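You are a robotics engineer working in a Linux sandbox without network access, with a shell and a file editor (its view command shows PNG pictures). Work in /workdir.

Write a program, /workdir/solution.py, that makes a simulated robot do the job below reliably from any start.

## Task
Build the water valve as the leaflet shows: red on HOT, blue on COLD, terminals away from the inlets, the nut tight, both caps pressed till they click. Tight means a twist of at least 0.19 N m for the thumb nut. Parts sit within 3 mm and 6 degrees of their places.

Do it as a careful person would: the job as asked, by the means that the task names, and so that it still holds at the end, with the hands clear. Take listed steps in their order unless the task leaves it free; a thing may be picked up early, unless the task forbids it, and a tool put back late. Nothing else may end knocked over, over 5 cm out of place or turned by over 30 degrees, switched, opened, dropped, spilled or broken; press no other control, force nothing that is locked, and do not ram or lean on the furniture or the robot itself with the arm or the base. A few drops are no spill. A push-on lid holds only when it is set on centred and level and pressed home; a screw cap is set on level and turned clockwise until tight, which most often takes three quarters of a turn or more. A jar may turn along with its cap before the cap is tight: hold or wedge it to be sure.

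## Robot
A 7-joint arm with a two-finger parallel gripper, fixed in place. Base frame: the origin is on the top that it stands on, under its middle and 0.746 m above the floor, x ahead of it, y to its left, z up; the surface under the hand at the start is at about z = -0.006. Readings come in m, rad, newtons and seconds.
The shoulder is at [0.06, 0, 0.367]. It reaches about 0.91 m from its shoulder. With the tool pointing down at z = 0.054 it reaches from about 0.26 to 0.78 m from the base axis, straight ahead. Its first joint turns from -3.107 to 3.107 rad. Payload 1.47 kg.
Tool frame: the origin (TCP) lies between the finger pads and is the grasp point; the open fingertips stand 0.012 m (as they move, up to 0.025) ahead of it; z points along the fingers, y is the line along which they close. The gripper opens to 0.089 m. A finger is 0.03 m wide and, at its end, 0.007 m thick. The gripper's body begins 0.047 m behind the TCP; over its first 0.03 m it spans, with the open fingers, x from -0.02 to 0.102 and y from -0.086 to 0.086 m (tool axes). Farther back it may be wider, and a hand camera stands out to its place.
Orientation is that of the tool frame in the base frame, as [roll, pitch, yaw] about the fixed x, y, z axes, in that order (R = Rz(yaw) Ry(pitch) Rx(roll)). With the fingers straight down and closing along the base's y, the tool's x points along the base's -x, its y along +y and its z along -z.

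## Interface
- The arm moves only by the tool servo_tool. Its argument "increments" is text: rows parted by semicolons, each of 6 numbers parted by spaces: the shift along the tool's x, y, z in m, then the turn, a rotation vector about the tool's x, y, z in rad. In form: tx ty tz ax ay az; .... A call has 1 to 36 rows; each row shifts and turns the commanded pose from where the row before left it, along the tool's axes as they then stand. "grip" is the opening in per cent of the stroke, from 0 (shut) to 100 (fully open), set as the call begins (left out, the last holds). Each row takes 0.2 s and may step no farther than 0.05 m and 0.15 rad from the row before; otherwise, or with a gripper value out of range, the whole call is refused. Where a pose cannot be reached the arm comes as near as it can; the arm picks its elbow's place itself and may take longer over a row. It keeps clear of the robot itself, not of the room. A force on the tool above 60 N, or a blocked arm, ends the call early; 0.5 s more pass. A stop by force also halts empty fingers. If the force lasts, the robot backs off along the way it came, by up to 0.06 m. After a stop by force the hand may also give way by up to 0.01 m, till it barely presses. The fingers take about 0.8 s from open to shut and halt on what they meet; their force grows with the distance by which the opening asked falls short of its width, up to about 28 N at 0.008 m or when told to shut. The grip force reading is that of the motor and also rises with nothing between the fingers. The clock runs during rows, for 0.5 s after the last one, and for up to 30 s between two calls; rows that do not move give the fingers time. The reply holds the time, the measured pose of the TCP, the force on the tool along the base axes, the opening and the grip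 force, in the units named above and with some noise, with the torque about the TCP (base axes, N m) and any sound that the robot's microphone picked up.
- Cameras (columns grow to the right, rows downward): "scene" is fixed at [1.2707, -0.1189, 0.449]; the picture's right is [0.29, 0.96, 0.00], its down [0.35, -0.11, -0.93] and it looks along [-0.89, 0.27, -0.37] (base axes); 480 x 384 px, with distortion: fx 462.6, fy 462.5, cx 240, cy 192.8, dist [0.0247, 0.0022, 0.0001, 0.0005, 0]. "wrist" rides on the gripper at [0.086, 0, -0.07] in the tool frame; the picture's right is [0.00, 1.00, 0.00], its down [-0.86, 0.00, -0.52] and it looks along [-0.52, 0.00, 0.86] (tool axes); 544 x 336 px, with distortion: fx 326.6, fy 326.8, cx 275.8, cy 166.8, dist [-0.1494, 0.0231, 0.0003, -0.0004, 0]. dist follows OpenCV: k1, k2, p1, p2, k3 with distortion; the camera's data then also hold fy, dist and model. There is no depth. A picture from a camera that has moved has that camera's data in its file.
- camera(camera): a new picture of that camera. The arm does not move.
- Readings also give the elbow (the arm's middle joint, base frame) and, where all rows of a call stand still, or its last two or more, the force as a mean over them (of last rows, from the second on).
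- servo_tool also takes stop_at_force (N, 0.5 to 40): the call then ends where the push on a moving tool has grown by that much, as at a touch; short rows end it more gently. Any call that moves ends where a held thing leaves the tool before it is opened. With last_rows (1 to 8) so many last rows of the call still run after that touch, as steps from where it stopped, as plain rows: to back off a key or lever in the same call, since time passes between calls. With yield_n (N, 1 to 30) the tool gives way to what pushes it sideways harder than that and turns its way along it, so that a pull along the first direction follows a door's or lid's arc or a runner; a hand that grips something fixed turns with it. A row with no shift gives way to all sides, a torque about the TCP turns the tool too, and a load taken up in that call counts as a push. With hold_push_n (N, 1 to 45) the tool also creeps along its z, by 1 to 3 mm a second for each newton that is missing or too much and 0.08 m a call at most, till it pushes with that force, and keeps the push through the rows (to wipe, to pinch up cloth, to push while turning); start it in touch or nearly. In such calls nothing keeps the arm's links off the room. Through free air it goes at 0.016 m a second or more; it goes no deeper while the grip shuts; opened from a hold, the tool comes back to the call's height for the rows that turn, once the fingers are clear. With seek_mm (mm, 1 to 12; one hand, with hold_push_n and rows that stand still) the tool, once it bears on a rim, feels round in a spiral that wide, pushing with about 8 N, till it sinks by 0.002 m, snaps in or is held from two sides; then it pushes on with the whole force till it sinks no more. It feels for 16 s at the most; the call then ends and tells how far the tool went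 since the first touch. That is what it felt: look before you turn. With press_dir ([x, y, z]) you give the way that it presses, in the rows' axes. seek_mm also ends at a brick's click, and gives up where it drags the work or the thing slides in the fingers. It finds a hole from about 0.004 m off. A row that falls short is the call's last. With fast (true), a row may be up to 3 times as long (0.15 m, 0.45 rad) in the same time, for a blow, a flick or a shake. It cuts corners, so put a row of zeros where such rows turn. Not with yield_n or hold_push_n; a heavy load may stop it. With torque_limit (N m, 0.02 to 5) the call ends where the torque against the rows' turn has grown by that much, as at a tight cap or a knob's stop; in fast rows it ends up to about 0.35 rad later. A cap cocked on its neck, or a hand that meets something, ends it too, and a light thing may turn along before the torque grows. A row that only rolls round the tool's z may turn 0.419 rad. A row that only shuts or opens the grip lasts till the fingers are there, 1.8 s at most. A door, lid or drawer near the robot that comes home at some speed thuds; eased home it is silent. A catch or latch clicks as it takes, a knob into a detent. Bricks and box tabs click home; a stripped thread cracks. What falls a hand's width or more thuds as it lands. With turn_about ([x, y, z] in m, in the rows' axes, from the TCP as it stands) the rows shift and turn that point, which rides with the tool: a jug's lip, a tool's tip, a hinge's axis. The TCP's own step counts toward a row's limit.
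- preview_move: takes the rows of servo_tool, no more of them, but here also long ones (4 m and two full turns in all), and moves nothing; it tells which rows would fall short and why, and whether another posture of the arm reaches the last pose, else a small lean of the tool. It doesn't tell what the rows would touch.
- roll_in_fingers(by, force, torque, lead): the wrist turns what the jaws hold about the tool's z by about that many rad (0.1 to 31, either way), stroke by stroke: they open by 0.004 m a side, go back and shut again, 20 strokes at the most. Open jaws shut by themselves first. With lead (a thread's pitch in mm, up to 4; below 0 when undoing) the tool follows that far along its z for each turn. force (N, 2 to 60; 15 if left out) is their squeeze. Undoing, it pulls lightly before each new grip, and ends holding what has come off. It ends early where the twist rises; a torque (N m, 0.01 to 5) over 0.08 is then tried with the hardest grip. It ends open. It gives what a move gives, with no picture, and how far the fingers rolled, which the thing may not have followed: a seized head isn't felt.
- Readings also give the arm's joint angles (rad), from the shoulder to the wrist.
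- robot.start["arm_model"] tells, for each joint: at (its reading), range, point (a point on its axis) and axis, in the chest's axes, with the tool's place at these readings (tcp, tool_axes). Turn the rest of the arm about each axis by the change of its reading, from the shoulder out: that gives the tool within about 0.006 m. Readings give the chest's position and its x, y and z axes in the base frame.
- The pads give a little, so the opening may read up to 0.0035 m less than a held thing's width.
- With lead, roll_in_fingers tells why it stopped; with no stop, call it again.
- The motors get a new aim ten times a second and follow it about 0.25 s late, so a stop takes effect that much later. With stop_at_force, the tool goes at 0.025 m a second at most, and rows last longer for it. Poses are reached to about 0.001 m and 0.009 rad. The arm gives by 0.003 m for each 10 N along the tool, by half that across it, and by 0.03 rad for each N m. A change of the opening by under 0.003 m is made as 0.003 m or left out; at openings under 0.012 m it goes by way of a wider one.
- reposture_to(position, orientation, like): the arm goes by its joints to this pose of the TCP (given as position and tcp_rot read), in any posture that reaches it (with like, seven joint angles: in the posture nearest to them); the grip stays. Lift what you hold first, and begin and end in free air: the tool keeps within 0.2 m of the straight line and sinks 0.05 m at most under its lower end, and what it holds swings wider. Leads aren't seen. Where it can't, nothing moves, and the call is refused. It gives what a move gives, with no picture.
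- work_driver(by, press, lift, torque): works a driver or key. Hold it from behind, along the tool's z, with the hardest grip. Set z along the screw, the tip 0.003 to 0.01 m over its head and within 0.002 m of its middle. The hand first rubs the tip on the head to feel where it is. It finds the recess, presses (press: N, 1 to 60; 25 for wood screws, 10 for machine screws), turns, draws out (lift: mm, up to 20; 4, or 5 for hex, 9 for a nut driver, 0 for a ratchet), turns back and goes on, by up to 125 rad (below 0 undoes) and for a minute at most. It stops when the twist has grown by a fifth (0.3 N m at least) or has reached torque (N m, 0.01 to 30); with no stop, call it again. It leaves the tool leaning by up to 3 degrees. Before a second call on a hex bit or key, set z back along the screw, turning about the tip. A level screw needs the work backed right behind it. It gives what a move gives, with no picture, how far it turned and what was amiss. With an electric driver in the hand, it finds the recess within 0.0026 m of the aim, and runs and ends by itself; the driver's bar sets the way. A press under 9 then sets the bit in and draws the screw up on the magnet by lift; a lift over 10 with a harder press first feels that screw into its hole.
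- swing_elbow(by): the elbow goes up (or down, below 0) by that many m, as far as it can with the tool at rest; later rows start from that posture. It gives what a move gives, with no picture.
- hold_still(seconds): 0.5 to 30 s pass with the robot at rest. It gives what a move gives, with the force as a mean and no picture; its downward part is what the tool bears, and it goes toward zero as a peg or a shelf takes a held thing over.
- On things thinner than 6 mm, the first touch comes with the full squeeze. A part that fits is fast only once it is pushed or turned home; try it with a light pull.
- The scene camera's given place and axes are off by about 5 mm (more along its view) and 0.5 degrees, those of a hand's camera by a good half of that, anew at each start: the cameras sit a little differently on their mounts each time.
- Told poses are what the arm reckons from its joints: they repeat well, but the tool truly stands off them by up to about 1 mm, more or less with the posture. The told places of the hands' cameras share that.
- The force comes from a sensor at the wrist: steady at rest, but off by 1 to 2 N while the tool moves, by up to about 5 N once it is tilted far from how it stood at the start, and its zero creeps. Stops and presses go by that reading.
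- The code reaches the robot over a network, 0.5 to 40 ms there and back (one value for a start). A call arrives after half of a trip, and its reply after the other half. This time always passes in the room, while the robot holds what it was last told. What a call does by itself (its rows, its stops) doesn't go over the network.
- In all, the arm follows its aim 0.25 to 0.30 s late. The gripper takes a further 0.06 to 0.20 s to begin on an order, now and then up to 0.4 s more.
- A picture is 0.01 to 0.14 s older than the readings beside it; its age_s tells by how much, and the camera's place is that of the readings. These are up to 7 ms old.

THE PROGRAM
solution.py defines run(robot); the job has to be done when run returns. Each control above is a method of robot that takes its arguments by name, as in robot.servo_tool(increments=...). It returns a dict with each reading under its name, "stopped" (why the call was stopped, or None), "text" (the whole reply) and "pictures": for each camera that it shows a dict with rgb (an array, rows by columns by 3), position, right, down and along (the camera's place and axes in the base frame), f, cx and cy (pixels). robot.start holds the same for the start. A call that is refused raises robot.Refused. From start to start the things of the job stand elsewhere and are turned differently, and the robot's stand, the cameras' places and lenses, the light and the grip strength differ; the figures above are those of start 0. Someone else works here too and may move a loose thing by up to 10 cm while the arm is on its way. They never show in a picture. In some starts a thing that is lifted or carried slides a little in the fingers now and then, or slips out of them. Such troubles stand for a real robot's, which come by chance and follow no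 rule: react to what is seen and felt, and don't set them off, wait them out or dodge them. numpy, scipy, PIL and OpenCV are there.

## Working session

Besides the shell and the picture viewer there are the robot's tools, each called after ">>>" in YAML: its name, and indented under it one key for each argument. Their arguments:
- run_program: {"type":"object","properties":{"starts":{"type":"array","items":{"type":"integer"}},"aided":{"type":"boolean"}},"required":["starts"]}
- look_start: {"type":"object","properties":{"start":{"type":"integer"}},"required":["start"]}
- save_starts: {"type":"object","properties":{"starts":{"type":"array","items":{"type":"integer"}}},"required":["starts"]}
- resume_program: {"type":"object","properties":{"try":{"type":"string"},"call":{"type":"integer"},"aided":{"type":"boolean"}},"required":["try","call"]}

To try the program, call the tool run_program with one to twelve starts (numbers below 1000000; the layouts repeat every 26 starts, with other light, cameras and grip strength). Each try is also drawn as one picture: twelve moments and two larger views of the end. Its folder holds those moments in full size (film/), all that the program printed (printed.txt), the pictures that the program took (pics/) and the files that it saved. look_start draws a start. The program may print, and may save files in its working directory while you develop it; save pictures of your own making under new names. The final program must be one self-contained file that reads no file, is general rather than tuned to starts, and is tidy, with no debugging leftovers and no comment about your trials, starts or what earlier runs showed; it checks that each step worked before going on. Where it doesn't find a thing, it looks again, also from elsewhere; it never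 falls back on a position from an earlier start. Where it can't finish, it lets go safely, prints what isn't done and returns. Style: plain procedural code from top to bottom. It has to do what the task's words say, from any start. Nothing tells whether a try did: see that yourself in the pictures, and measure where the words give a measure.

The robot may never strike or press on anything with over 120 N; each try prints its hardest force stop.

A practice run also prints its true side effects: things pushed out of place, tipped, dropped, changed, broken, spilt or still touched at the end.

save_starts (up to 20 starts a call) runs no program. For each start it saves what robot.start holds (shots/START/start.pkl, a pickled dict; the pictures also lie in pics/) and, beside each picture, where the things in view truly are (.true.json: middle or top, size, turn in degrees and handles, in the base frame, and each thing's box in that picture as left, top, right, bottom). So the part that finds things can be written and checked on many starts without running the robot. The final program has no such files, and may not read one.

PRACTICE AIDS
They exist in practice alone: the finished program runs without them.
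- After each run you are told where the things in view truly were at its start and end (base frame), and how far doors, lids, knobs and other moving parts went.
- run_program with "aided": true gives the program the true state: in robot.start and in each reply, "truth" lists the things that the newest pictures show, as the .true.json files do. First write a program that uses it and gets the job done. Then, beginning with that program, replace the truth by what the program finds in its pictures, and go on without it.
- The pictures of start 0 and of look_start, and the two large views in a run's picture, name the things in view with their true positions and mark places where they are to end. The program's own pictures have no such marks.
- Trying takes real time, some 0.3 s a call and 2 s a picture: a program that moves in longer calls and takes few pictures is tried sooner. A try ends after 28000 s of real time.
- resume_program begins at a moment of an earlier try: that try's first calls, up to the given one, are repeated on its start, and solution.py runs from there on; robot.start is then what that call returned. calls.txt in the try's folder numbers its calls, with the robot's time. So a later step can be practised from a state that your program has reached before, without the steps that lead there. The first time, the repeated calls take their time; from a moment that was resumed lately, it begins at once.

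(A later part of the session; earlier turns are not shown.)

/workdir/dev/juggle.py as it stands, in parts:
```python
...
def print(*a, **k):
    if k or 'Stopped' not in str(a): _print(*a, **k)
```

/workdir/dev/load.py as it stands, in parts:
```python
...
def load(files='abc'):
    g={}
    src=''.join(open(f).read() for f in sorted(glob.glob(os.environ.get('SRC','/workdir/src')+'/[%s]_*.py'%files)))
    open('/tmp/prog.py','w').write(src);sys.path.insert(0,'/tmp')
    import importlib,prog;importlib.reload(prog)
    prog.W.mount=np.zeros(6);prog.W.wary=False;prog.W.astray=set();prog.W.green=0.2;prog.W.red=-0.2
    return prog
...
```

```bash
cd /workdir/src; cat a_head.py b_geo.py d_move.py
```

```text
"""Builds the water inlet valve. Lengths are in mm, angles in rad, poses are 4 x 4 matrices."""
import re
from collections import namedtuple
from contextlib import suppress
from functools import cache
from types import SimpleNamespace

import cv2
import numpy as np
from numpy.lib.stride_tricks import sliding_window_view
from scipy.ndimage import uniform_filter
from scipy.optimize import least_squares
from scipy.spatial import KDTree
from scipy.spatial.transform import Rotation

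cv2.setNumThreads(1)

PI = np.pi
UP = np.array([0.0, 0.0, 1.0])
SHOULDER = np.array([60.0, 0.0, 367.0])
EYE = np.array([86.0, 0.0, -70.0])
STAND = (-135, 138, -122, 232, -50, 102)
CRUISE = 175
STAGE = 480
TILTS = (0, -0.15, -0.3, -0.45, -0.6, -0.8, -1, 0.15, 0.3, 0.45, 0.6)

# Layers of a picture: two for the direction of edges, then one for each class of colour.
EDGE_COS, EDGE_SIN, TABLE, THING, RED, BLUE, BRASS, GREY, DARK, LIGHT = range(10)
MIRROR = 'grey when it lies, but the colour of the table when it stands'
BORDER = 64

# Shapes stand on z = 0. A cone is (colour, x, y, z0, z1, r0, r1), a box is
# (colour, x0, x1, y0, y1, z0, z1), a hole is (x, y, z0, z1, r). A plain is a circle (z, r) that
# shows no edge, and a pipe is a box that only hides things. mark is a radius that a part's mouth
# exceeds only at its foot. The valve's x runs from HOT to COLD, its y from the inlets to the outlet.
SIDES = (-29, 29)
SHAPES = {
    'valve': dict(
        cones=[(THING, x, y, z0, z1, r, r) for x in SIDES for y, z0, z1, r in
               ((0, 30, 43.5, 18.1), (-52, 47, 50, 16.6), (-52, 50, 60, 13.4))]
        + [(THING, 0, 0, 84, 101, 3, 3)],
        boxes=[(THING, -82, 82, -88.2, 33.8, 0, 13.7), (THING, -72, 72, -82.4, 23.7, 15.9, 16),
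               (RED, -49, -9, -81.2, -70.4, 16, 16.1), (BLUE, 9, 49, -81.2, -70.4, 16, 16.1)],
        holes=[(x, y, z0, z1, r) for x in SIDES for y, z0, z1, r in
               ((0, 36, 43.5, 12.7), (-52, 50, 60, 10), (-52, 49.9, 50, 5.9))],
        pipes=[(-4.6, 4.6, -4.6, 4.6, 16, 84), (-7, 7, 0, 44, 20, 34), (-42, -16, -64, 13, 16, 33),
               (16, 42, -64, 13, 16, 33), (-40, -18, -63, -41, 16, 47), (18, 40, -63, -41, 16, 47)]),
    'diaphragm': dict(cones=[(GREY, 0, 0, 0, 3, 12, 12), (BRASS, 0, 0, 3, 17, 6.6, 6.6)],
                      holes=[(0, 0, 3, 17, 4.6)]),
    'plunger': dict(cones=[(MIRROR, 0, 0, 0, 1.7, 2.8, 4), (MIRROR, 0, 0, 1.7, 30.3, 4, 4), (GREY, 0, 0, 30.3, 32, 4, 2.8)]),
    'guide tube': dict(cones=[(GREY, 0, 0, 0, 4.5, 12, 12), (GREY, 0, 0, 4.5, 7.7, 16, 16),
                              (GREY, 0, 0, 7.7, 18.7, 9.7, 9.7), (GREY, 0, 0, 18.7, 51, 6.6, 6.6),
                              (GREY, 0, 0, 51, 55, 6.6, 4.6)]),
    'yoke plate': dict(boxes=[(BRASS, -44, 44, -13, 13, 0, 3)],
                       holes=[(-29, 0, 0, 3, 7), (0, 0, 0, 3, 3.3), (29, 0, 0, 3, 7)]),
    'thumb nut': dict(cones=[(BRASS, 0, 0, 0, 7, 7, 7), (BRASS, 0, 0, 7, 17, 12.4, 12.4)],
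                      holes=[(0, 0, 0, 17, 3.1)]),
    'inlet screen': dict(cones=[(DARK, 0, 0, 0, 4, 9.4, 9.4), (LIGHT, 0, 0, 4, 19, 9.4, 9.4)],
                         pipes=[(-3, 3, -3, 3, 19, 22.6)]),
}
for word, colour in (('red', RED), ('blue', BLUE)):
    SHAPES[word + ' cap'] = dict(cones=[(colour, 0, 0, 0, 25.6, 16, 16)], holes=[(0, 0, 0, 23, 13.7)],
                                 plains=[(25.6, 6.9)], mark=12.4)
    SHAPES[word + ' solenoid'] = dict(
        cones=[(colour, 0, 0, 0, 26, 16, 16)], holes=[(0, 0, 0, 26, 6.9)], mark=7.95,
        boxes=[(colour, -9, 9, 12, 22.1, 9.5, 21.3)] + [(None, x - 0.4, x + 0.4, 22, 31, 12.4, 18.7) for x in (-5.1, 5.1)])

# patch: colour, radius and height of what shows best from above
# width: how thick the part is where it is held
# shoulder, tip: the height that the fingers must stay over, and that of their ends
# entry, seat: the height of its foot over the table where it meets the valve, and where it is home
# leans: how far its axis is from upright when it lies on another face
# steady: the lean from which it still falls back on its foot
Spec = namedtuple('Spec', 'patch width shoulder tip entry seat leans steady')
PARTS = {
    'diaphragm': Spec((THING, 12, 6), 13.2, 3, 8.5, 43.5, 36, (1.94, PI), 0.7),
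    'plunger': Spec((GREY, 4, 31), 8, 0, 16.5, 53, 39, (PI / 2,), 0.1),
    'guide tube': Spec((GREY, 15, 14), 13.2, 19, 32, 71, 39, (1.78,), 0.3),
    'red solenoid': Spec((RED, 18, 16), 32, 0, 12, 94, 57.7, (PI / 2,), 0.45),
    'blue solenoid': Spec((BLUE, 18, 16), 32, 0, 12, 94, 57.7, (PI / 2,), 0.45),
    'yoke plate': Spec((BRASS, 24, 12), 26, -12, -5, 101, 83.7, (), 0),
    'thumb nut': Spec((BRASS, 13, 13), 24.8, 0, 6, 101, 86.7, (0.91, PI / 2, PI), 0.3),
    'inlet screen': Spec((GREY, 11, 12), 18.8, 0, 11, 60, 50, (PI / 2, PI), 0.35),
    'red cap': Spec((RED, 18, 14), 32, 0, 8, 72, 50, (PI / 2, PI), 0.45),
    'blue cap': Spec((BLUE, 18, 14), 32, 0, 8, 72, 50, (PI / 2, PI), 0.45),
}
REVERSIBLE = ('plunger', 'yoke plate')
SHINY = ('plunger', 'inlet screen')
IN_PLAIN_SIGHT = ('yoke plate', 'thumb nut', 'red cap', 'blue cap')

# The leaflet's steps: the part and its place on the valve.
STEPS = ([(kind, x, 0) for kind in ('diaphragm', 'plunger', 'guide tube') for x in SIDES]
         + [('red solenoid', -29, 0), ('blue solenoid', 29, 0), ('yoke plate', 0, 0), ('thumb nut', 0, 0),
            ('inlet screen', -29, -52), ('inlet screen', 29, -52), ('red cap', -29, -52), ('blue cap', 29, -52)])

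# What the program knows while it runs.
W = SimpleNamespace()


class Trouble(Exception):
    """A step can't be done."""


class Setback(Exception):
    """A step went wrong, but may be tried again."""


# ---------------------------------------------------------------- geometry

def frame(place=(0, 0, 0), yaw=0.0, lean=0.0, spin=0.0):
    pose = np.eye(4)
    pose[:3, :3] = Rotation.from_euler('ZYZ', [yaw, lean, spin]).as_matrix()
    pose[:3, 3] = place
    return pose


def apply(pose, points):
    return np.asarray(points) @ pose[:3, :3].T + pose[:3, 3]


def local(pose, points):
    return (np.asarray(points) - pose[:3, 3]) @ pose[:3, :3]


def between(first, second):
    return np.linalg.solve(first, second)


def shifted(pose, by, turn=(0, 0, 0)):
    """The pose moved along, and turned about, the base axes through its own origin."""
    new = pose.copy()
    new[:3, :3] = Rotation.from_rotvec(turn).as_matrix() @ pose[:3, :3]
    new[:3, 3] += by
    return new


def wrap(angle):
    return (angle + PI) % (2 * PI) - PI


def yaw_of(pose):
    return np.arctan2(-pose[0, 1], pose[1, 1])


def apart(first, second):
    return np.linalg.norm(first[:2, 3] - second[:2, 3])


def grid(*axes):
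    return np.stack(np.meshgrid(*axes, indexing='ij'), -1).reshape(-1, len(axes)).astype(float)


def circle(x, y, z, radius, count):
    angle = np.arange(count) * 2 * PI / count
    cos, sin = np.cos(angle), np.sin(angle)
    return np.stack([x + radius * cos, y + radius * sin, z + 0 * cos, -sin, cos, 0 * cos], 1)


def segment(start, end, pitch):
    way = np.subtract(end, start)
    length = np.linalg.norm(way)
    count = int(length / pitch + 0.3)
    return np.hstack([start + np.outer(np.arange(count) + 0.5, way) / max(count, 1), np.tile(way / length, (count, 1))])


def box_gap(limits, points):
    gaps = [np.maximum(limits[2 * i] - points[..., i], points[..., i] - limits[2 * i + 1]) for i in range(3)]
    return np.maximum(np.maximum(gaps[0], gaps[1]), gaps[2])


def gap(kind, points):
    """Rough distance of points, given in a shape's frame, from that shape; negative inside."""
    shape = SHAPES[kind]
    px, py, pz = points[..., 0], points[..., 1], points[..., 2]
    least = np.full(px.shape, 1e3, px.dtype)
    for _, x, y, z0, z1, r0, r1 in shape.get('cones', ()):
        side = np.sqrt((px - x) ** 2 + (py - y) ** 2) - r0 - (r1 - r0) * np.clip((pz - z0) / (z1 - z0), 0, 1)
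        least = np.minimum(least, np.maximum(side, np.maximum(z0 - pz, pz - z1)))
    for limits in shape.get('boxes', []) + shape.get('pipes', []):
        least = np.minimum(least, box_gap(limits[-6:], points))
    for x, y, z0, z1, radius in shape.get('holes', ()):
        inside = ((px - x) ** 2 + (py - y) ** 2 < radius ** 2) & (pz >= z0) & (pz <= z1)
        least = np.where(inside, np.maximum(least, 0), least)
    return least


def outline(kind, pose, eye, pitch):
    """Points on the edges that the eye sees, in the shape's frame, with their directions and weights."""
    shape = SHAPES[kind]
    eye = local(pose, eye)
    rings, lines = set(), []
    for _, x, y, z0, z1, r0, r1 in shape.get('cones', ()):
        rings |= {(x, y, z0, r0), (x, y, z1, r1)}
        off = np.hypot(eye[0] - x, eye[1] - y)
        at_eye = r0 + (r1 - r0) * (eye[2] - z0) / (z1 - z0)
        for side in (-1, 1) if abs(at_eye) < off else ():
            angle = np.arctan2(eye[1] - y, eye[0] - x) + side * np.arccos(at_eye / off)
            out = np.array([np.cos(angle), np.sin(angle), 0])
            lines.append(segment((x, y, z0) + r0 * out, (x, y, z1) + r1 * out, pitch * np.linalg.norm(eye) / off))
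    for x, y, z0, z1, radius in shape.get('holes', ()):
        rings |= {(x, y, z0, radius), (x, y, z1, radius)}
    for _, x0, x1, y0, y1, z0, z1 in shape.get('boxes', ()):
        corners = grid((x0, x1), (y0, y1), (z0, z1))
        lines += [segment(corners[i], corners[i | bit], pitch) for i in range(8) for bit in (1, 2, 4) if not i & bit]
    lines += [circle(*ring, int(2 * PI * max(ring[3], 5) / pitch) + 4) for ring in sorted(rings)]
    count = sum(map(len, lines))
    lines += [circle(0, 0, z, radius, int(2 * PI * radius / pitch)) for z, radius in shape.get('plains', ())]
    edges = np.vstack(lines)
    weight = np.where(np.arange(len(edges)) < count, 1.0, -2.0)
    toward = eye - edges[:, :3]
    toward /= np.linalg.norm(toward, axis=1, keepdims=True)
    steps = np.cumsum(np.linspace(0.6, 4, 36))[:, None]
    seen = gap(kind, (edges[:, None, :3] + toward[:, None] * steps).astype(np.float32)).min(1) > -0.15
    return edges[seen, :3], edges[seen, 3:], weight[seen]


def pieces(kind, pose):
    """The colour and the hull points of each convex piece of a shape, from the lowest up."""
    shape = SHAPES[kind]
    found = [(paint, np.vstack([circle(x, y, z0, r0, 16), circle(x, y, z1, r1, 16)])[:, :3])
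             for paint, x, y, z0, z1, r0, r1 in shape.get('cones', ())]
    found += [(box[0], grid(box[1:3], box[3:5], box[5:7])) for box in shape.get('boxes', ())]
    return [(paint, apply(pose, points)) for paint, points in sorted(found, key=lambda piece: piece[1][:, 2].max())]


def hull(kind, pose):
    return np.vstack([points for _, points in pieces(kind, pose)])


def skin(kind, pose):
    """Points all over the outside of a shape."""
    shape = SHAPES[kind]
    points = [circle(x, y, z, radius, 24)[:, :3] for _, x, y, z0, z1, r0, r1 in shape.get('cones', ())
              for z, radius in np.linspace((z0, r0), (z1, r1), int((z1 - z0) / 2.5) + 2)]
    points += [grid(*(np.linspace(low, high, int((high - low) / 7) + 2) for low, high in np.reshape(box[-6:], (3, 2))))
               for box in shape.get('boxes', []) + shape.get('pipes', [])]
    return apply(pose, np.vstack(points))


@cache
def height_of(kind):
    return skin(kind, np.eye(4))[:, 2].max()


def middle(kind, pose):
    return apply(pose, UP * height_of(kind) / 2)


def flipped(kind, pose):
    return pose @ frame(UP * height_of(kind), lean=PI)


# ---------------------------------------------------------------- moving

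def hand(place, heading, tilt=0.0):
    """A tool pose. The camera looks toward the heading; a tilt above 0 swings the fingers that way."""
    return frame(place, heading, PI - tilt)


def tilt_of(pose):
    return np.arctan2(-pose[2, 0], -pose[2, 2])


def inward(place):
    """The heading from a place to the shoulder."""
    return np.arctan2(place[1], place[0] - SHOULDER[0]) + PI


def polar(pose):
    """A tool pose as distance, direction to the shoulder, height, turn of the wrist and tilt."""
    place = pose[:3, 3]
    return np.array([np.hypot(*(place - SHOULDER)[:2]), inward(place), place[2],
                     wrap(yaw_of(pose) - inward(place)), tilt_of(pose)])


def from_polar(distance, direction, height, turn=0.0, tilt=0.0):
    place = (SHOULDER[0] - distance * np.cos(direction), -distance * np.sin(direction), height)
    return hand(place, direction + turn, tilt)


def posture(pose, most_roll=2.85):
    """Joint angles, elbow up, for a tool pose, and whether the pose is within reach."""
    wrist = apply(pose, (0, 0, -246.8)) - SHOULDER
    swing = np.arctan2(wrist[1], wrist[0])
    out = np.array([np.cos(swing), np.sin(swing), 0])
    slant = np.arctan2(pose[:3, 2] @ out, -pose[2, 2])
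    ahead, above = wrist @ out - 76 * np.cos(slant), wrist[2] - 76 * np.sin(slant)
    span, upper, fore = np.hypot(ahead, above), 297.7, 351.2
    elbow = np.arccos(np.clip((upper ** 2 + fore ** 2 - span ** 2) / (2 * upper * fore), -1, 1))
    lift = np.arccos(np.clip((upper ** 2 + span ** 2 - fore ** 2) / (2 * upper * span), -1, 1))
    second, fourth = np.arctan2(ahead, above) - lift - 0.1773, PI + 0.3998 - elbow
    roll = -wrap(yaw_of(pose) - swing - PI)
    joints = [swing, second, 0.0, fourth, 0.0, PI - slant - second - fourth, roll]
    return joints, 158 < span < 640 and abs(roll) <= most_roll and second > -0.75


def hand_boxes(width, opening):
    """Half of the gripper as boxes in the tool frame, with the room that a finger needs to open."""
    tip, inner, outer = fingertip(width), width / 2, opening / 2
    return [(-15, 15, inner, outer + 7, tip - 15, tip), (-15, 15, inner, outer + 14, tip - 38, tip - 15),
            (-20, 20, 0, outer + 38, -47, tip - 38), (-22, 22, 0, 86, -200, -44), (20, 104, 0, 20, -200, -47),
            (-50, 50, 0, 50, -300, -105), (-115, 0, 0, 70, -300, -205)]


@cache
def hand_points():
    """Points on the outside of the gripper's body, its camera and the wrist, in the tool frame."""
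    return np.vstack([grid((-20, 20), (-86, -43, 0, 43, 86), (-77, -47)), grid((60, 102), (-18, 18), (-90, -47)),
                      grid((-15, 15), (-60, 60), (-20,))] + [circle(0, 0, z, 55, 14)[:, :3] for z in range(-290, -100, 30)])


def room(points):
    """How far points are from the leaflet and the robot's stand."""
    gaps = box_gap(STAND, points)
    if W.leaflet is not None:
        near = local(W.leaflet, points)
        sheet = 0.454 * near[..., 2] - 0.891 * near[..., 1]
        gaps = np.minimum(gaps, np.maximum(box_gap((-210, 210, 0, 400, -50, 265), near), sheet))
    return gaps


def note(reply):
    """Keeps the readings of a reply."""
    W.reply, W.width = reply, reply['width'] * 1000
    W.tool = frame(np.multiply(reply['position'], 1000))
    W.tool[:3, :3] = Rotation.from_euler('xyz', reply['tcp_rot']).as_matrix()
    W.aim, W.heard = W.tool, W.heard + str(reply.get('heard') or '')
    if W.held and (W.width < 2.5 or 'left the tool' in (reply['stopped'] or '')):
        lost, W.held = W.held, None
        lose(lost.kind)
        raise Setback('it slipped out of the fingers')
    if W.held and W.width < W.held.width - 5:
        W.held.width = W.width
        raise Setback('it moved in the fingers')
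    return reply


def expect(kind, pose):
    """Notes a place at which to look first for a part of that kind."""
    W.loose.append(SimpleNamespace(kind=kind, pose=pose, score=1.0, lead=0.0))


def lose(kind):
    """Notes that a part went astray under the hand."""
    W.astray.add(kind)
    expect(kind, frame((*W.tool[:2, 3], W.table)))
    expect(kind, W.valve)


def servo(rows, **options):
    text = '; '.join(' '.join(f'{value:.6f}' for value in row) for row in rows)
    return note(W.robot.servo_tool(increments=text, **options))


def slide(goal, step=35.0, pause=0, opening=None, **options):
    """Moves the tool in a straight line; gives why it stopped early, or None."""
    start = W.aim
    way = goal[:3, 3] - start[:3, 3]
    turn = Rotation.from_matrix(between(start, goal)[:3, :3]).as_rotvec()
    count = int(min(max(np.linalg.norm(way) / step, np.linalg.norm(turn) / 0.12) + 1, 36 - pause))
    rows = [np.append(Rotation.from_rotvec(-turn * i / count).apply(way @ start[:3, :3] / 1000), turn) / count
            for i in range(count)]
    if opening is not None:
        options['grip'] = float(np.clip(opening / 0.89, 0, 100))
    stopped = servo(rows + [np.zeros(6)] * pause, **options)['stopped']
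    if not stopped and np.linalg.norm(W.tool[:3, 3] - goal[:3, 3]) < 15:
        W.aim = goal
    elif stopped and "row's line" in stopped:
        W.aim = shifted(start, way * ((W.tool[:3, 3] - start[:3, 3]) @ way) / max(way @ way, 1e-9))
    return stopped


def set_fingers(opening):
    slide(W.aim, pause=2, opening=opening)


def swing(goal):
    """Moves the arm by its joints."""
    try:
        stopped = note(W.robot.reposture_to(
            position=(goal[:3, 3] / 1000).tolist(), like=[float(angle) for angle in posture(goal)[0]],
            orientation=Rotation.from_matrix(goal[:3, :3]).as_euler('xyz').tolist()))['stopped']
    except W.robot.Refused:
        stopped = any(slide(from_polar(*where)) for where in np.linspace(polar(W.aim), polar(goal), 5)[1:])
    if stopped:
        raise Setback('the arm was stopped on its way')
    if np.linalg.norm(W.tool[:3, 3] - goal[:3, 3]) < 15:
        W.aim = goal


def drawn_back(pose, height):
    """The pose drawn back along the fingers until it is at least that high over the table."""
    return pose @ frame((0, 0, max(W.table + height - pose[2, 3], 0) / pose[2, 2]))


def overhead(pose):
    """A pose above the given one from which the hand passes over the valve. A load is brought well within reach."""
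    where = polar(drawn_back(pose, 85))
    where[2] = max(where[2], W.table + CRUISE)
    for _ in range(20):
        above = from_polar(*where)
        if not posture(above, PI)[1] or (W.held and where[0] > 660 and can_reach(above)):
            where[0] += 5 * np.sign(450 - where[0])
    return from_polar(*where)


def travel(goal):
    """Takes the hand up and then, round the leaflet, to above the goal."""
    start, end = overhead(W.aim), overhead(goal)
    if start[2, 3] > W.aim[2, 3] + 12:
        if abs(tilt_of(W.aim)) > 0.05:
            slide(drawn_back(W.aim, 85))
        slide(start)
    points = np.vstack([hand_points(), grid((-25, 25), (-50, 50), (50,))])
    needed = min(25, room(apply(start, points)).min() - 3, room(apply(end, points)).min() - 3)
    first, last = polar(start), polar(end)
    half = (first + last) / 2
    routes = [[]] + [[half + (back, aside, 0, 0, 0)] for back in (0, -70, -140) for aside in (0, -0.2, 0.2, -0.4, 0.4)]
    routes += [[np.where(np.arange(5) == 2, W.table + height, ends) for ends in (first, last)] for height in (260, 350)]
    for route in routes:
        stops = [first, *route, last]
        path = [from_polar(*where) for a, b in zip(stops, stops[1:]) for where in np.linspace(a, b, 14)]
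        if all(posture(from_polar(*stop))[1] for stop in route) and min(room(apply(pose, points)).min() for pose in path) >= needed:
            break
    for stop in route:
        swing(from_polar(*stop))
    swing(end)


def picture():
    return prepare(W.robot.camera(camera='wrist')['pictures']['wrist'], W.tool, W.width)


def picture_from(pose):
    travel(pose)
    slide(pose, pause=1, opening=89)
    return picture()


def can_reach(pose):
    return posture(pose)[1] and room(apply(pose, hand_points())).min() > 20


def view_down(place, height, aside=0.0):
    """A tool pose, at least that high over the table, from which the camera looks down at a place."""
    distance = np.hypot(place[0] - SHOULDER[0], place[1])
    eye = np.clip(distance + 30, 330 + 0.3 * height, 790 - 0.45 * height)
    slant = np.arctan2(eye - distance, height + 100)
    pose = from_polar(eye, inward(place), 0, 0, slant - 0.5) @ frame((0, aside, 0) - EYE)
    pose[2, 3] = W.table + height
    if height < 330 and not can_reach(pose):
        return view_down(place, height + 15, 0.8 * aside)
    return pose
```

```bash
cd /workdir/dev; cat tail.py; cat load.py; python3 - <<'E'
import pickle
L=pickle.load(open('../runs/035_start96/log.pkl','rb'))
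print(type(L),len(L))
for i in (492,493,494,504,505,506,507,508,519,520):
    e=L[i]
    print(i,type(e), (e.keys() if isinstance(e,dict) else [type(x) for x in e]))
E
```

```text
import pickle as _pk, time as _time, traceback as _tb, sys as _sys
_LOG = []
_run = run
class _Spy:
    def __init__(self, robot):
        self._r = robot; self.start = robot.start; self.Refused = robot.Refused; self.n = 0
    def __getattr__(self, name):
        f = getattr(self._r, name)
        def call(**k):
            self.n += 1
            st = []; fr = _sys._getframe(1)
            while fr and fr.f_code.co_name != 'run': st.append('%s:%d' % (fr.f_code.co_name, fr.f_lineno)); fr = fr.f_back
            try: r = f(**k)
            except Exception as e:
                _LOG.append((self.n, name, k, {'refused': str(e)}, st, None)); raise
            q = {a: b for a, b in r.items() if a != 'pictures'}
            if name == 'camera': q['shot'] = {a: b for a, b in r['pictures'][k['camera']].items() if a != 'rgb'}
            _LOG.append((self.n, name, k, q, st, _state() if name == 'camera' else None))
            return r
        return call
def _state():
    import copy
    return copy.deepcopy({a: b for a, b in vars(W).items() if a not in ('robot', 'pics', 'reply', 'overview', 'bare_valve', 'fixtures')})
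_out = open('dev.txt', 'w')
def dprint(*a):
    print('#%d' % W.robot.n, *a, file=_out, flush=True)
def run(robot):
    np.set_printoptions(suppress=True, linewidth=200, precision=2)
    t = _time.time(); c = _time.process_time()
    try: _run(_Spy(robot))
    except Exception as e: print('CRASH', repr(e), [(f.name, f.lineno) for f in _tb.extract_tb(e.__traceback__)])
    _pk.dump((_LOG, _state()), open('log.pkl', 'wb'))
    import resource; print('real %d cpu %d mem %d' % (_time.time() - t, _time.process_time() - c, resource.getrusage(0).ru_maxrss / 1024))
import os,sys,glob,pickle,time,numpy as np,cv2
def load(files='abc'):
    g={}
    src=''.join(open(f).read() for f in sorted(glob.glob(os.environ.get('SRC','/workdir/src')+'/[%s]_*.py'%files)))
    open('/tmp/prog.py','w').write(src);sys.path.insert(0,'/tmp')
    import importlib,prog;importlib.reload(prog)
    prog.W.mount=np.zeros(6);prog.W.wary=False;prog.W.astray=set();prog.W.green=0.2;prog.W.red=-0.2
    return prog
def topic(P,r,m):
    T=np.eye(4);T[:3,:3]=P.Rotation.from_euler('xyz',m['tcp_rot']).as_matrix();T[:3,3]=np.array(m['position'])*1000
    p=P.prepare(r['pictures']['wrist'],T,m['width']*1000);p.rgb=r['pictures']['wrist']['rgb'];p.truth=r.get('truth');p.T=T;return p
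def draw(P,pic,items,scale=1.5):
    im=cv2.resize(pic.rgb[...,::-1].copy(),None,fx=scale,fy=scale,interpolation=cv2.INTER_CUBIC)
    for kind,pose,label in items:
        _,px,_,w=P.edges_in(pic,kind,pose,2)
        for q in px[w>0]:
            if abs(q).max()<3000: cv2.circle(im,tuple(np.round((q+.5)*scale-.5).astype(int).tolist()),0 if scale<2.5 else 1,(255,0,255),-1)
        if label and abs(px).max()<3000: cv2.putText(im,label,tuple((px.min(0)*scale).astype(int).tolist()),0,0.4,(0,255,255),1)
    return im
def loadrun(P,name,upto=10**9,only=None):
    d=glob.glob('/workdir/runs/'+name)[0];L,st=pickle.load(open(d+'/log.pkl','rb'))
    files=sorted(glob.glob(d+'/pics/*_wrist.png'),key=lambda f:int(f.split('/')[-1].split('_')[0]))
    files=files[len(files)-sum(1 for l in L if l[1]=='camera'):];pics=[];m=None;i=0;truth=[]
    vars(P.W).update(st)
    for n,name,k,q,stk,s in L:
        if n>upto: break
        for t in q.get('truth') or []:
            if not any(t['name']==o['name'] and np.linalg.norm(np.subtract(t['centre'],o['centre']))<0.005 for o in truth): truth.append(t)
        if name=='camera':
            if only is None or only(n,stk):
                shot=dict(q['shot'],rgb=cv2.imread(files[i])[...,::-1]);p=topic(P,{'pictures':{'wrist':shot},'truth':q.get('truth')},m);p.n=n;p.stk=stk;p.state=s;pics.append(p)
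            i+=1
        elif 'position' in q: m=q
    P.W.pics=pics
    return pics,truth
NAMES={'valve diaphragm':'diaphragm','valve plunger':'plunger','red dust cap':'red cap','blue dust cap':'blue cap'}
def tpos(t):
    c=np.array(t['centre'][:2])*1000;a=np.radians(t['yaw'])
    return c+7.5*np.array([np.sin(a),-np.cos(a)]) if 'sol' in t['name'] else c
np.set_printoptions(suppress=True,linewidth=220,precision=2)
<class 'tuple'> 2Traceback (most recent call last):
  File "<stdin>", line 5, in <module>
IndexError: tuple index out of range
```

```bash
cd /workdir/dev; python3 - <<'E'
import pickle
for run in ('035_start96','034_start96','035_start99'):
    L,st=pickle.load(open('../runs/%s/log.pkl'%run,'rb'))
    print(run)
    for n,name,k,q,stk,s in L:
        if name=='roll_in_fingers':
            print(n,k,{a:b for a,b in q.items() if a in('time_s','width','grasp_force','torque','contact_force','stopped','fingers rolled','heard')})
    print([q['text'] for n,name,k,q,stk,s in L if name=='roll_in_fingers'][4])
    print(set(round(q['grasp_force']) for n,name,k,q,stk,s in L if 'grasp_force' in q))
    last=None
    for n,name,k,q,stk,s in L:
        for t in q.get('truth') or []:
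            if 'nut' in t['name'] and t!=last: last=t; print(n,{a:b for a,b in t.items() if a in ('centre','yaw','top')}) if n>400 else None
E
```

```text
035_start96
493 {'by': 9, 'force': 25, 'torque': 0.3, 'lead': 1.0} {'stopped': None, 'time_s': 742.5, 'contact_force': [-0.4, -0.6, -0.2], 'torque': [0.09, -0.06, -0.01], 'width': 0.0372, 'grasp_force': 0.2, 'fingers rolled': 9.006}
496 {'by': 9, 'force': 25, 'torque': 0.3, 'lead': 1.0} {'stopped': None, 'time_s': 779.7, 'contact_force': [-0.4, -0.3, -0.4], 'torque': [0.06, -0.05, -0.01], 'width': 0.0372, 'grasp_force': 0.0, 'fingers rolled': 9.006}
499 {'by': 9, 'force': 25, 'torque': 0.3, 'lead': 1.0} {'stopped': None, 'time_s': 816.6, 'contact_force': [0.0, -0.7, 0.0], 'torque': [0.11, 0.01, -0.01], 'width': 0.0376, 'grasp_force': 0.1, 'fingers rolled': 9.006}
502 {'by': 9, 'force': 25, 'torque': 0.3, 'lead': 1.0} {'stopped': None, 'time_s': 853.8, 'contact_force': [0.0, -0.6, -0.1], 'torque': [0.1, 0.0, -0.01], 'width': 0.0376, 'grasp_force': 0.0, 'fingers rolled': 9.006}
505 {'by': 9, 'force': 25, 'torque': 0.3, 'lead': 1.0} {'stopped': None, 'time_s': 903.7, 'contact_force': [-0.1, -0.6, -0.2], 'torque': [0.09, -0.01, -0.01], 'width': 0.038, 'grasp_force': 0.0, 'fingers rolled': 9.006}
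508 {'by': 9, 'force': 25, 'torque': 0.3, 'lead': 1.0} {'stopped': None, 'time_s': 945.2, 'contact_force': [-0.3, -0.3, 0.0], 'torque': [0.06, -0.04, 0.0], 'width': 0.038, 'grasp_force': 0.1, 'fingers rolled': 9.006}
511 {'by': 9, 'force': 25, 'torque': 0.3, 'lead': 1.0} {'stopped': None, 'time_s': 985.8, 'contact_force': [-0.4, -0.5, -0.4], 'torque': [0.07, -0.04, -0.01], 'width': 0.038, 'grasp_force': 0.1, 'fingers rolled': 9.006}
514 {'by': 9, 'force': 25, 'torque': 0.3, 'lead': 1.0} {'stopped': None, 'time_s': 1025.7, 'contact_force': [-0.6, -0.7, 0.0], 'torque': [0.1, -0.08, 0.0], 'width': 0.038, 'grasp_force': 0.1, 'fingers rolled': 9.006}
517 {'by': 9, 'force': 25, 'torque': 0.3, 'lead': 1.0} {'stopped': None, 'time_s': 1065.6, 'contact_force': [-0.4, -0.6, -0.5], 'torque': [0.08, -0.06, -0.01], 'width': 0.038, 'grasp_force': 0.1, 'fingers rolled': 9.006}
520 {'by': 9, 'force': 25, 'torque': 0.3, 'lead': 1.0} {'stopped': None, 'time_s': 1117.9, 'contact_force': [0.4, -0.4, -0.2], 'torque': [0.06, 0.06, -0.02], 'width': 0.038, 'grasp_force': 0.1, 'fingers rolled': 9.006}
time_s: 903.7
position: [0.4691, -0.031, 0.1188]
tcp_rot: [-3.133, 0.005, 3.058]
contact_force: [-0.1, -0.6, -0.2]
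mean force: [-0.17, -0.89, -0.01]
torque: [0.09, -0.01, -0.01]
width: 0.038
grasp_force: 0.0
joint angles: [0.641, 0.293, -0.668, 2.463, 0.384, 0.473, 2.875]
elbow: [0.1789, 0.048, 0.6358]
chest position: [0.0, 0.0001, 0.367]
chest axes: [[1.0, 0.0, 0.0], [0.0, 1.0, 0.0], [0.0, 0.0, 1.0]]
fingers rolled: 9.006
strokes: 5
{0, 18, 19, 20, 21, 24, 25, 26}
484 {'centre': [0.711, 0.045, 0.006], 'yaw': 7.0}
485 {'centre': [0.711, 0.046, 0.01], 'yaw': 7.0}
486 {'centre': [0.712, 0.046, 0.067], 'yaw': 7.0}
487 {'centre': [0.711, 0.046, 0.151], 'yaw': 7.0}
634 {'centre': [0.47, -0.032, 0.093], 'yaw': -84.0}
034_start96
540 {'by': 9, 'force': 25, 'torque': 0.3, 'lead': 1.0} {'stopped': None, 'time_s': 804.8, 'contact_force': [-0.4, -0.5, -0.3], 'torque': [0.07, -0.06, 0.0], 'width': 0.0376, 'grasp_force': 0.0, 'fingers rolled': 9.006}
543 {'by': 9, 'force': 25, 'torque': 0.3, 'lead': 1.0} {'stopped': None, 'time_s': 841.8, 'contact_force': [0.2, -0.6, 0.3], 'torque': [0.08, 0.04, 0.0], 'width': 0.0372, 'grasp_force': 0.1, 'fingers rolled': 9.006}
546 {'by': 9, 'force': 25, 'torque': 0.3, 'lead': 1.0} {'stopped': None, 'time_s': 883.9, 'contact_force': [0.1, -0.3, 0.1], 'torque': [0.04, 0.01, 0.0], 'width': 0.0574, 'grasp_force': 0.0, 'fingers rolled': 9.006}
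549 {'by': 9, 'force': 25, 'torque': 0.3, 'lead': 1.0} {'stopped': None, 'time_s': 921.5, 'contact_force': [-0.1, -0.1, -0.1], 'torque': [0.02, -0.01, -0.01], 'width': 0.0376, 'grasp_force': 0.0, 'fingers rolled': 9.006}
552 {'by': 9, 'force': 25, 'torque': 0.3, 'lead': 1.0} {'stopped': 'the twist at the wrist rose to the torque asked for', 'time_s': 958.6, 'contact_force': [-0.7, -0.2, -0.3], 'torque': [0.03, -0.1, 0.0], 'width': 0.038, 'grasp_force': 0.1, 'fingers rolled': 4.957}
time_s: 958.6
position: [0.4692, -0.0318, 0.1165]
tcp_rot: [-3.136, 0.003, -1.675]
contact_force: [-0.7, -0.2, -0.3]
mean force: [-0.53, -0.21, -0.25]
torque: [0.03, -0.1, 0.0]
width: 0.038
grasp_force: 0.1
joint angles: [0.298, 0.248, -0.353, 2.47, 0.208, 0.442, 1.443]
elbow: [0.1801, 0.018, 0.6389]
chest position: [0.0, 0.0001, 0.367]
chest axes: [[1.0, 0.0, 0.0], [0.0, 1.0, 0.0], [0.0, 0.0, 1.0]]
fingers rolled: 4.957
strokes: 4
stopped: the twist at the wrist rose to the torque asked for
{0, 1, 16, 17, 19, 20, 21, 24, 25, 26}
532 {'centre': [0.711, 0.046, 0.01], 'yaw': 7.0}
533 {'centre': [0.712, 0.046, 0.066], 'yaw': 7.0}
534 {'centre': [0.712, 0.046, 0.151], 'yaw': 7.0}
658 {'centre': [0.47, -0.032, 0.093], 'yaw': -12.0}
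035_start99
423 {'by': 9, 'force': 25, 'torque': 0.3, 'lead': 1.0} {'stopped': None, 'time_s': 619.5, 'contact_force': [0.4, -0.4, 0.0], 'torque': [0.05, 0.06, 0.0], 'width': 0.0378, 'grasp_force': 0.0, 'fingers rolled': 9.006}
426 {'by': 9, 'force': 25, 'torque': 0.3, 'lead': 1.0} {'stopped': None, 'time_s': 656.3, 'contact_force': [0.4, -0.6, 0.0], 'torque': [0.08, 0.07, 0.0], 'width': 0.0378, 'grasp_force': 0.0, 'fingers rolled': 9.006}
429 {'by': 9, 'force': 25, 'torque': 0.3, 'lead': 1.0} {'stopped': None, 'time_s': 693.0, 'contact_force': [0.5, -0.5, 0.1], 'torque': [0.07, 0.08, 0.0], 'width': 0.0381, 'grasp_force': 0.0, 'fingers rolled': 9.006}
432 {'by': 9, 'force': 25, 'torque': 0.3, 'lead': 1.0} {'stopped': None, 'time_s': 729.8, 'contact_force': [0.5, -0.4, -0.4], 'torque': [0.06, 0.06, 0.0], 'width': 0.0381, 'grasp_force': 0.0, 'fingers rolled': 9.006}
435 {'by': 9, 'force': 25, 'torque': 0.3, 'lead': 1.0} {'stopped': 'the twist at the wrist rose to the torque asked for', 'time_s': 753.2, 'contact_force': [0.5, -0.2, -0.2], 'torque': [0.04, 0.06, 0.0], 'width': 0.0378, 'grasp_force': 0.0, 'fingers rolled': 2.304}
time_s: 753.2
position: [0.5191, 0.2278, 0.1173]
tcp_rot: [3.135, -0.003, -1.899]
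contact_force: [0.5, -0.2, -0.2]
mean force: [0.42, -0.2, -0.2]
torque: [0.04, 0.06, 0.0]
width: 0.0378
grasp_force: 0.0
joint angles: [0.766, 0.499, -0.311, 2.059, 0.258, 0.625, 2.178]
elbow: [0.2039, 0.1159, 0.6]
chest position: [-0.0001, 0.0, 0.367]
chest axes: [[1.0, 0.0, 0.0], [0.0, 1.0, 0.0], [0.0, 0.0, 1.0]]
fingers rolled: 2.304
strokes: 3
stopped: the twist at the wrist rose to the torque asked for
{0, 14, 15, 16, 17, 18, 20, 21, 22}
414 {'centre': [0.544, -0.032, 0.004], 'yaw': 109.0}
415 {'centre': [0.544, -0.032, 0.008], 'yaw': 109.0}
416 {'centre': [0.544, -0.032, 0.064], 'yaw': 109.0}
417 {'centre': [0.543, -0.032, 0.148], 'yaw': 109.0}
418 {'centre': [0.519, 0.229, 0.148], 'yaw': 124.0}
419 {'centre': [0.519, 0.228, 0.119], 'yaw': 124.0}
421 {'centre': [0.519, 0.228, 0.111], 'yaw': 124.0}
422 {'centre': [0.519, 0.228, 0.096], 'yaw': 123.0}
423 {'centre': [0.519, 0.228, 0.095], 'yaw': -34.0}
426 {'centre': [0.519, 0.228, 0.094], 'yaw': 172.0}
429 {'centre': [0.519, 0.228, 0.092], 'yaw': 16.0}
432 {'centre': [0.519, 0.228, 0.091], 'yaw': -139.0}
435 {'centre': [0.519, 0.228, 0.09], 'yaw': 57.0}
```

```bash
cd /workdir/dev; grep -h "  roll" ../runs/*/dev.txt | sed 's/.*\] *[-0-9.]* [-0-9.]* //' | sort | uniq -c | sort -rn | head -20; grep -l "could not be confirmed" ../runs/*/printed.txt; grep "  roll" ../runs/*/dev.txt | grep "N m" | cut -c1-250 | head
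```

```text
    200 None None
     50 the twist at the wrist rose to the torque asked for None
      3 the arm has no room for the strokes None
      2 it turns too hard, or the strokes slip, at about 0.28 N m None
      1 the twist at the wrist rose to the torque asked for None [0.787, 0.389, -0.436, 2.293, 0.346, 0.515, 2.443]
      1 the twist at the wrist rose to the torque asked for None [0.661, 0.365, -0.19, 2.285, 0.14, 0.499, 0.958]
      1 it turns too hard, or the strokes slip, at about 0.29 N m None
      1 it turns too hard, or the strokes slip, at about 0.27 N m None
      1 it turns too hard, or the strokes slip, at about 0.26 N m None
      1 it turns too hard, or the strokes slip, at about 0.24 N m None
      1 None None [1.166, 0.468, -0.681, 2.257, 0.548, 0.578, 3.061]
      1 None None [1.138, 0.45, -0.66, 2.262, 0.536, 0.576, 3.058]
      1 None None [0.939, 0.422, -0.583, 2.285, 0.454, 0.539, 3.067]
      1 None None [0.935, 0.428, -0.581, 2.283, 0.475, 0.543, 3.056]
../runs/027_start57/printed.txt
../runs/035_start96/printed.txt
../runs/023_start36/dev.txt:#483   roll 0.3 [ -0.58   0.18 117.1 ] 3.63 it turns too hard, or the strokes slip, at about 0.29 N m None
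../runs/027_start57/dev.txt:#454   roll 0.3 [  0.88   0.36 119.7 ] 7.348 it turns too hard, or the strokes slip, at about 0.27 N m None
../runs/028_start57/dev.txt:#467   roll [  0.42  -0.45 119.3 ] 4.555 1.538 it turns too hard, or the strokes slip, at about 0.28 N m None
../runs/028_start61/dev.txt:#491   roll [ -0.41  -0.17 118.9 ] 1.885 2.379 it turns too hard, or the strokes slip, at about 0.24 N m None
../runs/029_start68/dev.txt:#448   roll [  0.02   0.5  119.9 ] 1.745 2.447 it turns too hard, or the strokes slip, at about 0.26 N m None
../runs/034_start100/dev.txt:#411   roll [ -0.67  -0.53 118.6 ] 2.443 2.761 it turns too hard, or the strokes slip, at about 0.28 N m None
```

```bash
cd /workdir/src; cat f_pick.py z_run.py
```

```text
# ---------------------------------------------------------------- taking parts

def known_things(skip=None):
    """Kinds and poses of the valve and of the parts that are surely there."""
    return [('valve', W.valve)] + W.fitted + [(part.kind, part.pose) for part in W.loose
                                              if part is not skip and part.lead > 0 and part.score > 0.45]


def surroundings(skip=None):
    return np.vstack([skin(kind, pose) for kind, pose in known_things(skip)])


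def clutter(pics, place, reach):
    """Points near a place where the pictures show something that isn't known."""
    points = grid(*[np.arange(-reach, reach, 4)] * 2, (4, 12, 20, 30)) + (*place[:2], W.table)
    free, taken = room(points) < 15, np.zeros(len(points), bool)
    for pic in pics:
        pixels = project(pic, points)
        bare = layer_at(pic, TABLE, pixels) > 0.3
        free |= bare & shown(pic, pixels)
        taken |= ~bare & shown(without(pic, known_things()), pixels)
    return points[taken & ~free]


def hand_gaps(tool, width, opening, points):
    """How far each point is from the gripper."""
    near = local(tool, points)
    near[:, 1] = abs(near[:, 1])
    return np.min([box_gap(box, near) for box in hand_boxes(width, opening)], axis=0)


def crowding(tool, width, opening, points):
    """The cost of a tool pose: it grows as things come near, and is infinite where it can't be taken."""
    corners = np.vstack([grid(box[:2], (-box[3], box[3]), box[5:]) for box in hand_boxes(width, opening)[:5]])
    corners = apply(tool, np.vstack([corners, hand_points()]))
    height = corners[:, 2] - W.table
    if not posture(tool)[1] or height[:4].min() < 0 or height[4:].min() < 3:
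        return np.inf
    least = min(hand_gaps(tool, width, opening, points).min(initial=99), room(corners).min() / 2)
    return 0.4 * max(6 - least, 0) + 4 * max(1 - least, 0) + (0.2 + 2 * abs(tilt_of(tool))) * abs(polar(tool)[3])


def cheapest(choices):
    return min(choices, key=lambda choice: choice[0])


def placement(kind, seat, grip):
    """The cost and the tool pose of the best way to seat a part that is held with that grip."""
    if kind == 'yoke plate':
        return cheapest((abs(polar(tool)[3]) / 5, tool) for tool in (seat @ frame(yaw=yaw) @ grip for yaw in (0, PI)))
    yaws = np.array([0.35, -0.35, PI / 2, -PI / 2, PI - 0.35, PI + 0.35]) - yaw_of(grip) if is_round(kind) else [0]
    width, points = PARTS[kind].width, np.vstack([skin(*thing) for thing in [('valve', W.valve)] + W.fitted])
    points = points[points[:, 2] > seat[2, 3] + PARTS[kind].tip + 4]
    return cheapest((crowding(tool, width, width + 5, points), tool) for tool in (seat @ frame(yaw=yaw) @ grip for yaw in yaws))


def upright_grasps(part):
    """Ways to take a standing part: a first cost, the pose of the fingertips, and the tilt at which
    the part must be set down to be taken anew, or None where it can be fitted as it is held."""
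    spec, foot = PARTS[part.kind], part.pose[:3, 3]
    if part.kind == 'yoke plate':
        on_rest = foot[2] > W.table + 6
        for turn, tilt, offset in grid((0, PI), TILTS, (-38.5, 38.5) if on_rest else (0, -38.5, 38.5, -50, 50)):
            place = apply(part.pose, (offset, 0, 0))
            place[2] = max(foot[2] + spec.tip, W.table + 0.1 + 15 * abs(np.sin(tilt)))
            yield 3 * abs(tilt) + 0.08 * abs(offset), hand(place, yaw_of(part.pose) + turn, tilt), None
        return
    for turn, tilt, offset in grid(np.arange(36) * PI / 18, TILTS, (0, -5, 5, -9, 9)):
        dip = 15 * abs(np.sin(tilt)) + offset * np.sin(tilt)
        tips = hand(foot + max(spec.tip, spec.shoulder + 2 + dip) * UP, yaw_of(part.pose) + turn, tilt) @ frame((offset, 0, 0))
        if tilt == 0 and not (offset and part.kind == 'thumb nut'):
            yield 0.1 * abs(offset), tips, None
        yield 7 + 3 * abs(tilt) + 0.1 * abs(offset), tips, tilt


def fallen_grasps(part):
    """The same for a part that lies on another face. A change of tilt stands it up, or lays it down
    when it is upside down; where there is no room for that, it is first moved to a free place."""
    axis, floor = part.pose[:3, 2], max(skin(part.kind, part.pose)[:, 2].min(), W.table)
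    capsized = axis[2] < -0.9
    heights = height_of(part.kind) * np.array([0.5, 0.3, 0.7, 0.12, 0.88])
    ups = [hand((0, 0, 0), 0, tilt)[2, :3] for tilt in TILTS]
    for turn, tilt, height, offset in grid(np.arange(24), TILTS, heights, (0, -7, 7, -11, 11, -13, 13)):
        in_line = turn % (2 if capsized else 12) == 0
        if not in_line and (height != heights[0] or abs(tilt) > 0.7):
            continue
        tips = hand(apply(part.pose, height * UP), np.arctan2(axis[1], axis[0]) + turn * PI / 12, tilt) @ frame((offset, 0, 0))
        depth = min((tips[2, 3] - 15 * abs(np.sin(tilt)) - floor - 0.8) / np.cos(tilt), 10)
        if depth < 1:
            continue
        tips = tips @ frame((0, 0, depth))
        cost = 0.05 * abs(offset) + 0.05 * abs(height - heights[0])
        yield cost + 14 + 3 * abs(tilt), tips, tilt
        for new_tilt, up in zip(TILTS, ups) if in_line else ():
            lean = np.arccos(np.clip(up @ (axis @ tips[:3, :3]), -1, 1))
            lean = min(lean, PI - lean) if part.kind in REVERSIBLE else lean
            if lean < (1.9 if capsized else PARTS[part.kind].steady):
                yield cost + 6 * abs(lean - PI / 2 * capsized) + abs(tilt) + abs(new_tilt), tips, new_tilt


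def bite(tips, own):
    """How wide a part is between the pads, where its middle lies across them, and how deep they hold it."""
    near = local(tips, own)
    inside = np.minimum(15 - abs(near[:, 0]), -near[:, 2])
    covered = inside >= min(-1.5, inside.max())
    across, inside = near[covered, 1], inside[covered]
    low, high = across.min(), across.max()
    return high - low, (low + high) / 2, min(inside[across < low + 0.4].max(), inside[across > high - 0.4].max())


def choose_grasp(part, seat, pics):
    """The best way to take a part."""
    kind, own = part.kind, skin(part.kind, part.pose)
    points, unknown = surroundings(part), clutter(pics, part.pose[:3, 3], 120)
    points = points[np.linalg.norm(points - part.pose[:3, 3], axis=1) < 70 + 6 * (points[:, 2] - W.table)]
    best, spot = SimpleNamespace(cost=60, tool=None), free_spot()
    for cost, tips, new_tilt in sorted((upright_grasps if upright(part.pose) else fallen_grasps)(part), key=lambda way: way[0]):
        if cost >= best.cost:
            break
        width, centre, depth = bite(tips, own)
        tool = tips @ frame((0, centre, -fingertip(width)))
        grip = between(part.pose, tool)
        cost += 0.3 * max(7 - depth, 0) + 9 * (depth < 1.8) + 20 * (upright(part.pose) and abs(width - PARTS[kind].width) > 1)
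        cost += 3 * sum(apart(tool, miss) < 25 and np.linalg.norm((tool - miss)[:3, :3]) < 0.5 for miss in W.misses)
        if cost >= best.cost or not posture(tool)[1] or not can_reach(overhead(tool)):
            continue
        if new_tilt is not None:
            cost += crowding(shifted(lowered(kind, grip, hand(spot, inward(spot), new_tilt)), -0.5 * UP), width, width, points[:0])
        if cost < best.cost:
            extra, opening = cheapest((crowding(tool, width, width + play, points) + price, width + play)
                                      for play, price in ((13, 0), (7, 0.8)))
            cost += extra + min(0.15 * (hand_gaps(tool, width, opening, unknown) < 3).sum(), 15)
        if cost < best.cost and new_tilt is None:
            cost += placement(kind, seat, grip)[0]
        if cost < best.cost:
            best = SimpleNamespace(cost=cost, tool=tool, width=width, opening=opening, new_tilt=new_tilt)
    if best.tool is None:
        W.misses.append(part.pose)
        raise Setback('the fingers can not get at it')
    print('grasp', round(best.cost, 1), 'polar', polar(best.tool), 'grip', between(best.tool, part.pose)[:3, 3], 'yaw', round(yaw_of(between(part.pose, best.tool)), 2), np.array([best.width, best.opening]), best.new_tilt, len(unknown))  #D
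    return best


def still_there(part):
    """Takes a picture and checks that the part stands where it was measured."""
    pic = picture()
    score = likeness(without(pic, known_things(part), 1), part.kind, part.pose, 4)
    print('  there', round(float(score), 2))  #D
    if score < 0.22:
        raise Setback('it is no longer where it was seen')
    return pic


def take(part, grasp, pics):
    """Grips a part, measures where it sits in the fingers, and lifts it."""
    kind, tool = part.kind, grasp.tool
    top = hull(kind, part.pose)[:, 2].max() - W.table
    ready = drawn_back(tool, top + 42 + 15 * abs(np.sin(tilt_of(tool))))
    W.misses.append(tool)
    travel(ready)
    slide(drawn_back(ready, 100), opening=grasp.opening, pause=2)
    stopped = slide(ready, step=5, stop_at_force=5)
    pics = pics + [still_there(part)]
    stopped = stopped or slide(tool @ frame((0, 0, -4)), step=4, stop_at_force=4) or slide(tool, step=1, stop_at_force=2.5)
    if W.tool[2, 3] > tool[2, 3] + 3:
        raise Setback('the fingers did not get down to it')
    if stopped:
        slide(shifted(W.aim, 0.6 * UP))
    pics = pics + [still_there(part)]
    fits = [settle(pics, kind, guess, (0, 1, 2)) for guess in (part.pose, match(pics[-1], kind, part.pose, 8)[1])]
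    pose = max(fits, key=lambda fitted: sum(match(pic, kind, fitted, 0)[0] for pic in pics))
    set_fingers(0)
    width = W.width
    if not (grasp.width - 4 if upright(part.pose) else 4) < width < grasp.width + (2 if upright(part.pose) else 6):
        set_fingers(max(grasp.opening, width + 8))
        raise Setback(f'the fingers shut to {width:.0f} mm')
    centre = bite(W.tool @ frame((0, 0, fingertip(width))), skin(kind, pose))[1]
    gripped = shifted(pose, -centre * W.tool[:3, 1])
    if kind == 'yoke plate' and upright(pose):
        gripped = settle([picture()], kind, gripped)
    print('  held', between(W.tool, part.pose)[:3, 3], between(W.tool, pose)[:3, 3], between(W.tool, gripped)[:3, 3], np.round([yaw_of(between(part.pose, p)) for p in (pose, gripped)], 3), round(W.width, 1))  #D
    W.misses.pop()
    W.loose = [other for other in W.loose if other is not part]
    W.held = SimpleNamespace(kind=kind, width=width, grip=between(gripped, W.tool))
    lift = max(height for height in (8, 20, 40, 60) if height == 8 or posture(shifted(W.aim, height * UP))[1])
    slide(shifted(W.aim, 4 * UP), step=2, pause=1)
    if slide(shifted(W.aim, (lift - 4) * UP), step=5, stop_at_force=8):
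        let_go()
        lose(kind)
        raise Setback('it is caught')


def lowered(kind, grip, tool):
    """The tool pose at which the held part just touches the table."""
    return shifted(tool, (W.table - skin(kind, tool @ np.linalg.inv(grip))[:, 2].min()) * UP)


def free_spot():
    """A bare place on the table, in easy reach and as far from everything as can be."""
    cells = grid(np.arange(100, 900, 5), np.arange(-500, 600, 5), (W.table,))
    bare = np.zeros(len(cells), bool)
    for pic in W.overview:
        pixels = project(pic, cells)
        bare = np.where(shown(pic, pixels), layer_at(pic, TABLE, pixels) > 0.3, bare)
    bare = cv2.morphologyEx(np.uint8(bare).reshape(160, 220), cv2.MORPH_CLOSE, np.ones((2, 2)))
    space = 5 * cv2.distanceTransform(bare, cv2.DIST_L2, 3).ravel()
    for part in W.loose:
        space = np.minimum(space, np.linalg.norm((cells - part.pose[:3, 3])[:, :2], axis=1) - 15)
    near = local(W.valve, cells)
    space = np.min([space, room(cells) - 40, gap('valve', near) - 40, 60 - near[:, 1]], axis=0)
    return cells[np.argmax(np.minimum(space, 120) - 0.3 * abs(np.linalg.norm((cells - SHOULDER)[:, :2], axis=1) - STAGE))]


def let_go(play=7):
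    width, W.held = W.width, None
    set_fingers(width + play)


def set_down(tilt):
    """Sets the held part on a free place, turned so that it is easy to take again."""
    held = W.held
    spot = free_spot()
    points, ways = surroundings(), []
    for turn in np.arange(-6, 7) * PI / 12:
        tool = lowered(held.kind, held.grip, hand(spot, inward(spot) + turn, tilt))
        pose = tool @ np.linalg.inv(held.grip)
        askew = 0 if abs(pose[2, 2]) > 0.8 else abs(np.sin(np.arctan2(pose[1, 2], pose[0, 2]) - inward(spot)))
        ways.append((crowding(tool, held.width, held.width + 14, points) + askew, tool))
    tool = cheapest(ways)[1]
    print('set down', spot.round(), polar(tool))  #D
    travel(shifted(tool, 70 * UP))
    slide(shifted(tool, 60 * UP))
    if not slide(shifted(tool, 10 * UP), step=5, stop_at_force=4):
        slide(shifted(tool, -4 * UP), step=1, stop_at_force=2.5)
    pose = W.tool @ np.linalg.inv(held.grip)
    slide(shifted(W.aim, 0.3 * UP))
    expect(held.kind, pose)
    let_go(16)
    slide(W.aim @ frame((0, 0, -45)), step=12)


def fetch(kind, seat):
    """Ends with a part of that kind held so that it can be fitted."""
    for _ in range(7):
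        part, pics = locate(kind)
        grasp = choose_grasp(part, seat, pics)
        if not upright(part.pose):
            W.astray.add(kind)
        if grasp.new_tilt is not None:
            W.overview = W.overview[-20:] + [picture_from(view_down(free_spot(), 300))]
        take(part, grasp, pics)
        if grasp.new_tilt is None:
            return
        set_down(grasp.new_tilt)
    raise Trouble('it could not be stood up')


def look_round():
    """Finds the valve, the leaflet and the loose parts."""
    first = find_valve()
    W.overview = survey(335) + [first]
    find_leaflet(W.overview)
    pics = W.overview + measure_valve()
    find_leaflet(pics)
    travel(W.aim)
    take_stock(pics)
    W.fixtures = KDTree(clutter(pics, W.valve[:3, 3], 500))
    print('fixtures', W.fixtures.n)  #D


def run(robot):
    vars(W).update(robot=robot, mount=np.zeros(6), table=-6.0, green=0.2, red=-0.2, leaflet=None,
                   heard='', held=None, misses=[], loose=[], fitted=[], astray=set(), wary=False)
    note(robot.start)
    try:
        slide(shifted(W.aim, max(390 - W.aim[2, 3], 0) * UP), opening=89)
        look_round()
        for kind, x, y in STEPS:
            do_step(kind, W.valve @ frame((x, y, PARTS[kind].seat)))
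        print('All parts are fitted.')
    except (Trouble, Setback, robot.Refused) as why:
        print(f'Stopped: {why}. Not fitted:', ', '.join(kind for kind, _, _ in STEPS[len(W.fitted):]))
    for _ in range(3):
        with suppress(Setback, robot.Refused):
            recover()
            slide(overhead(W.aim))
            return
```

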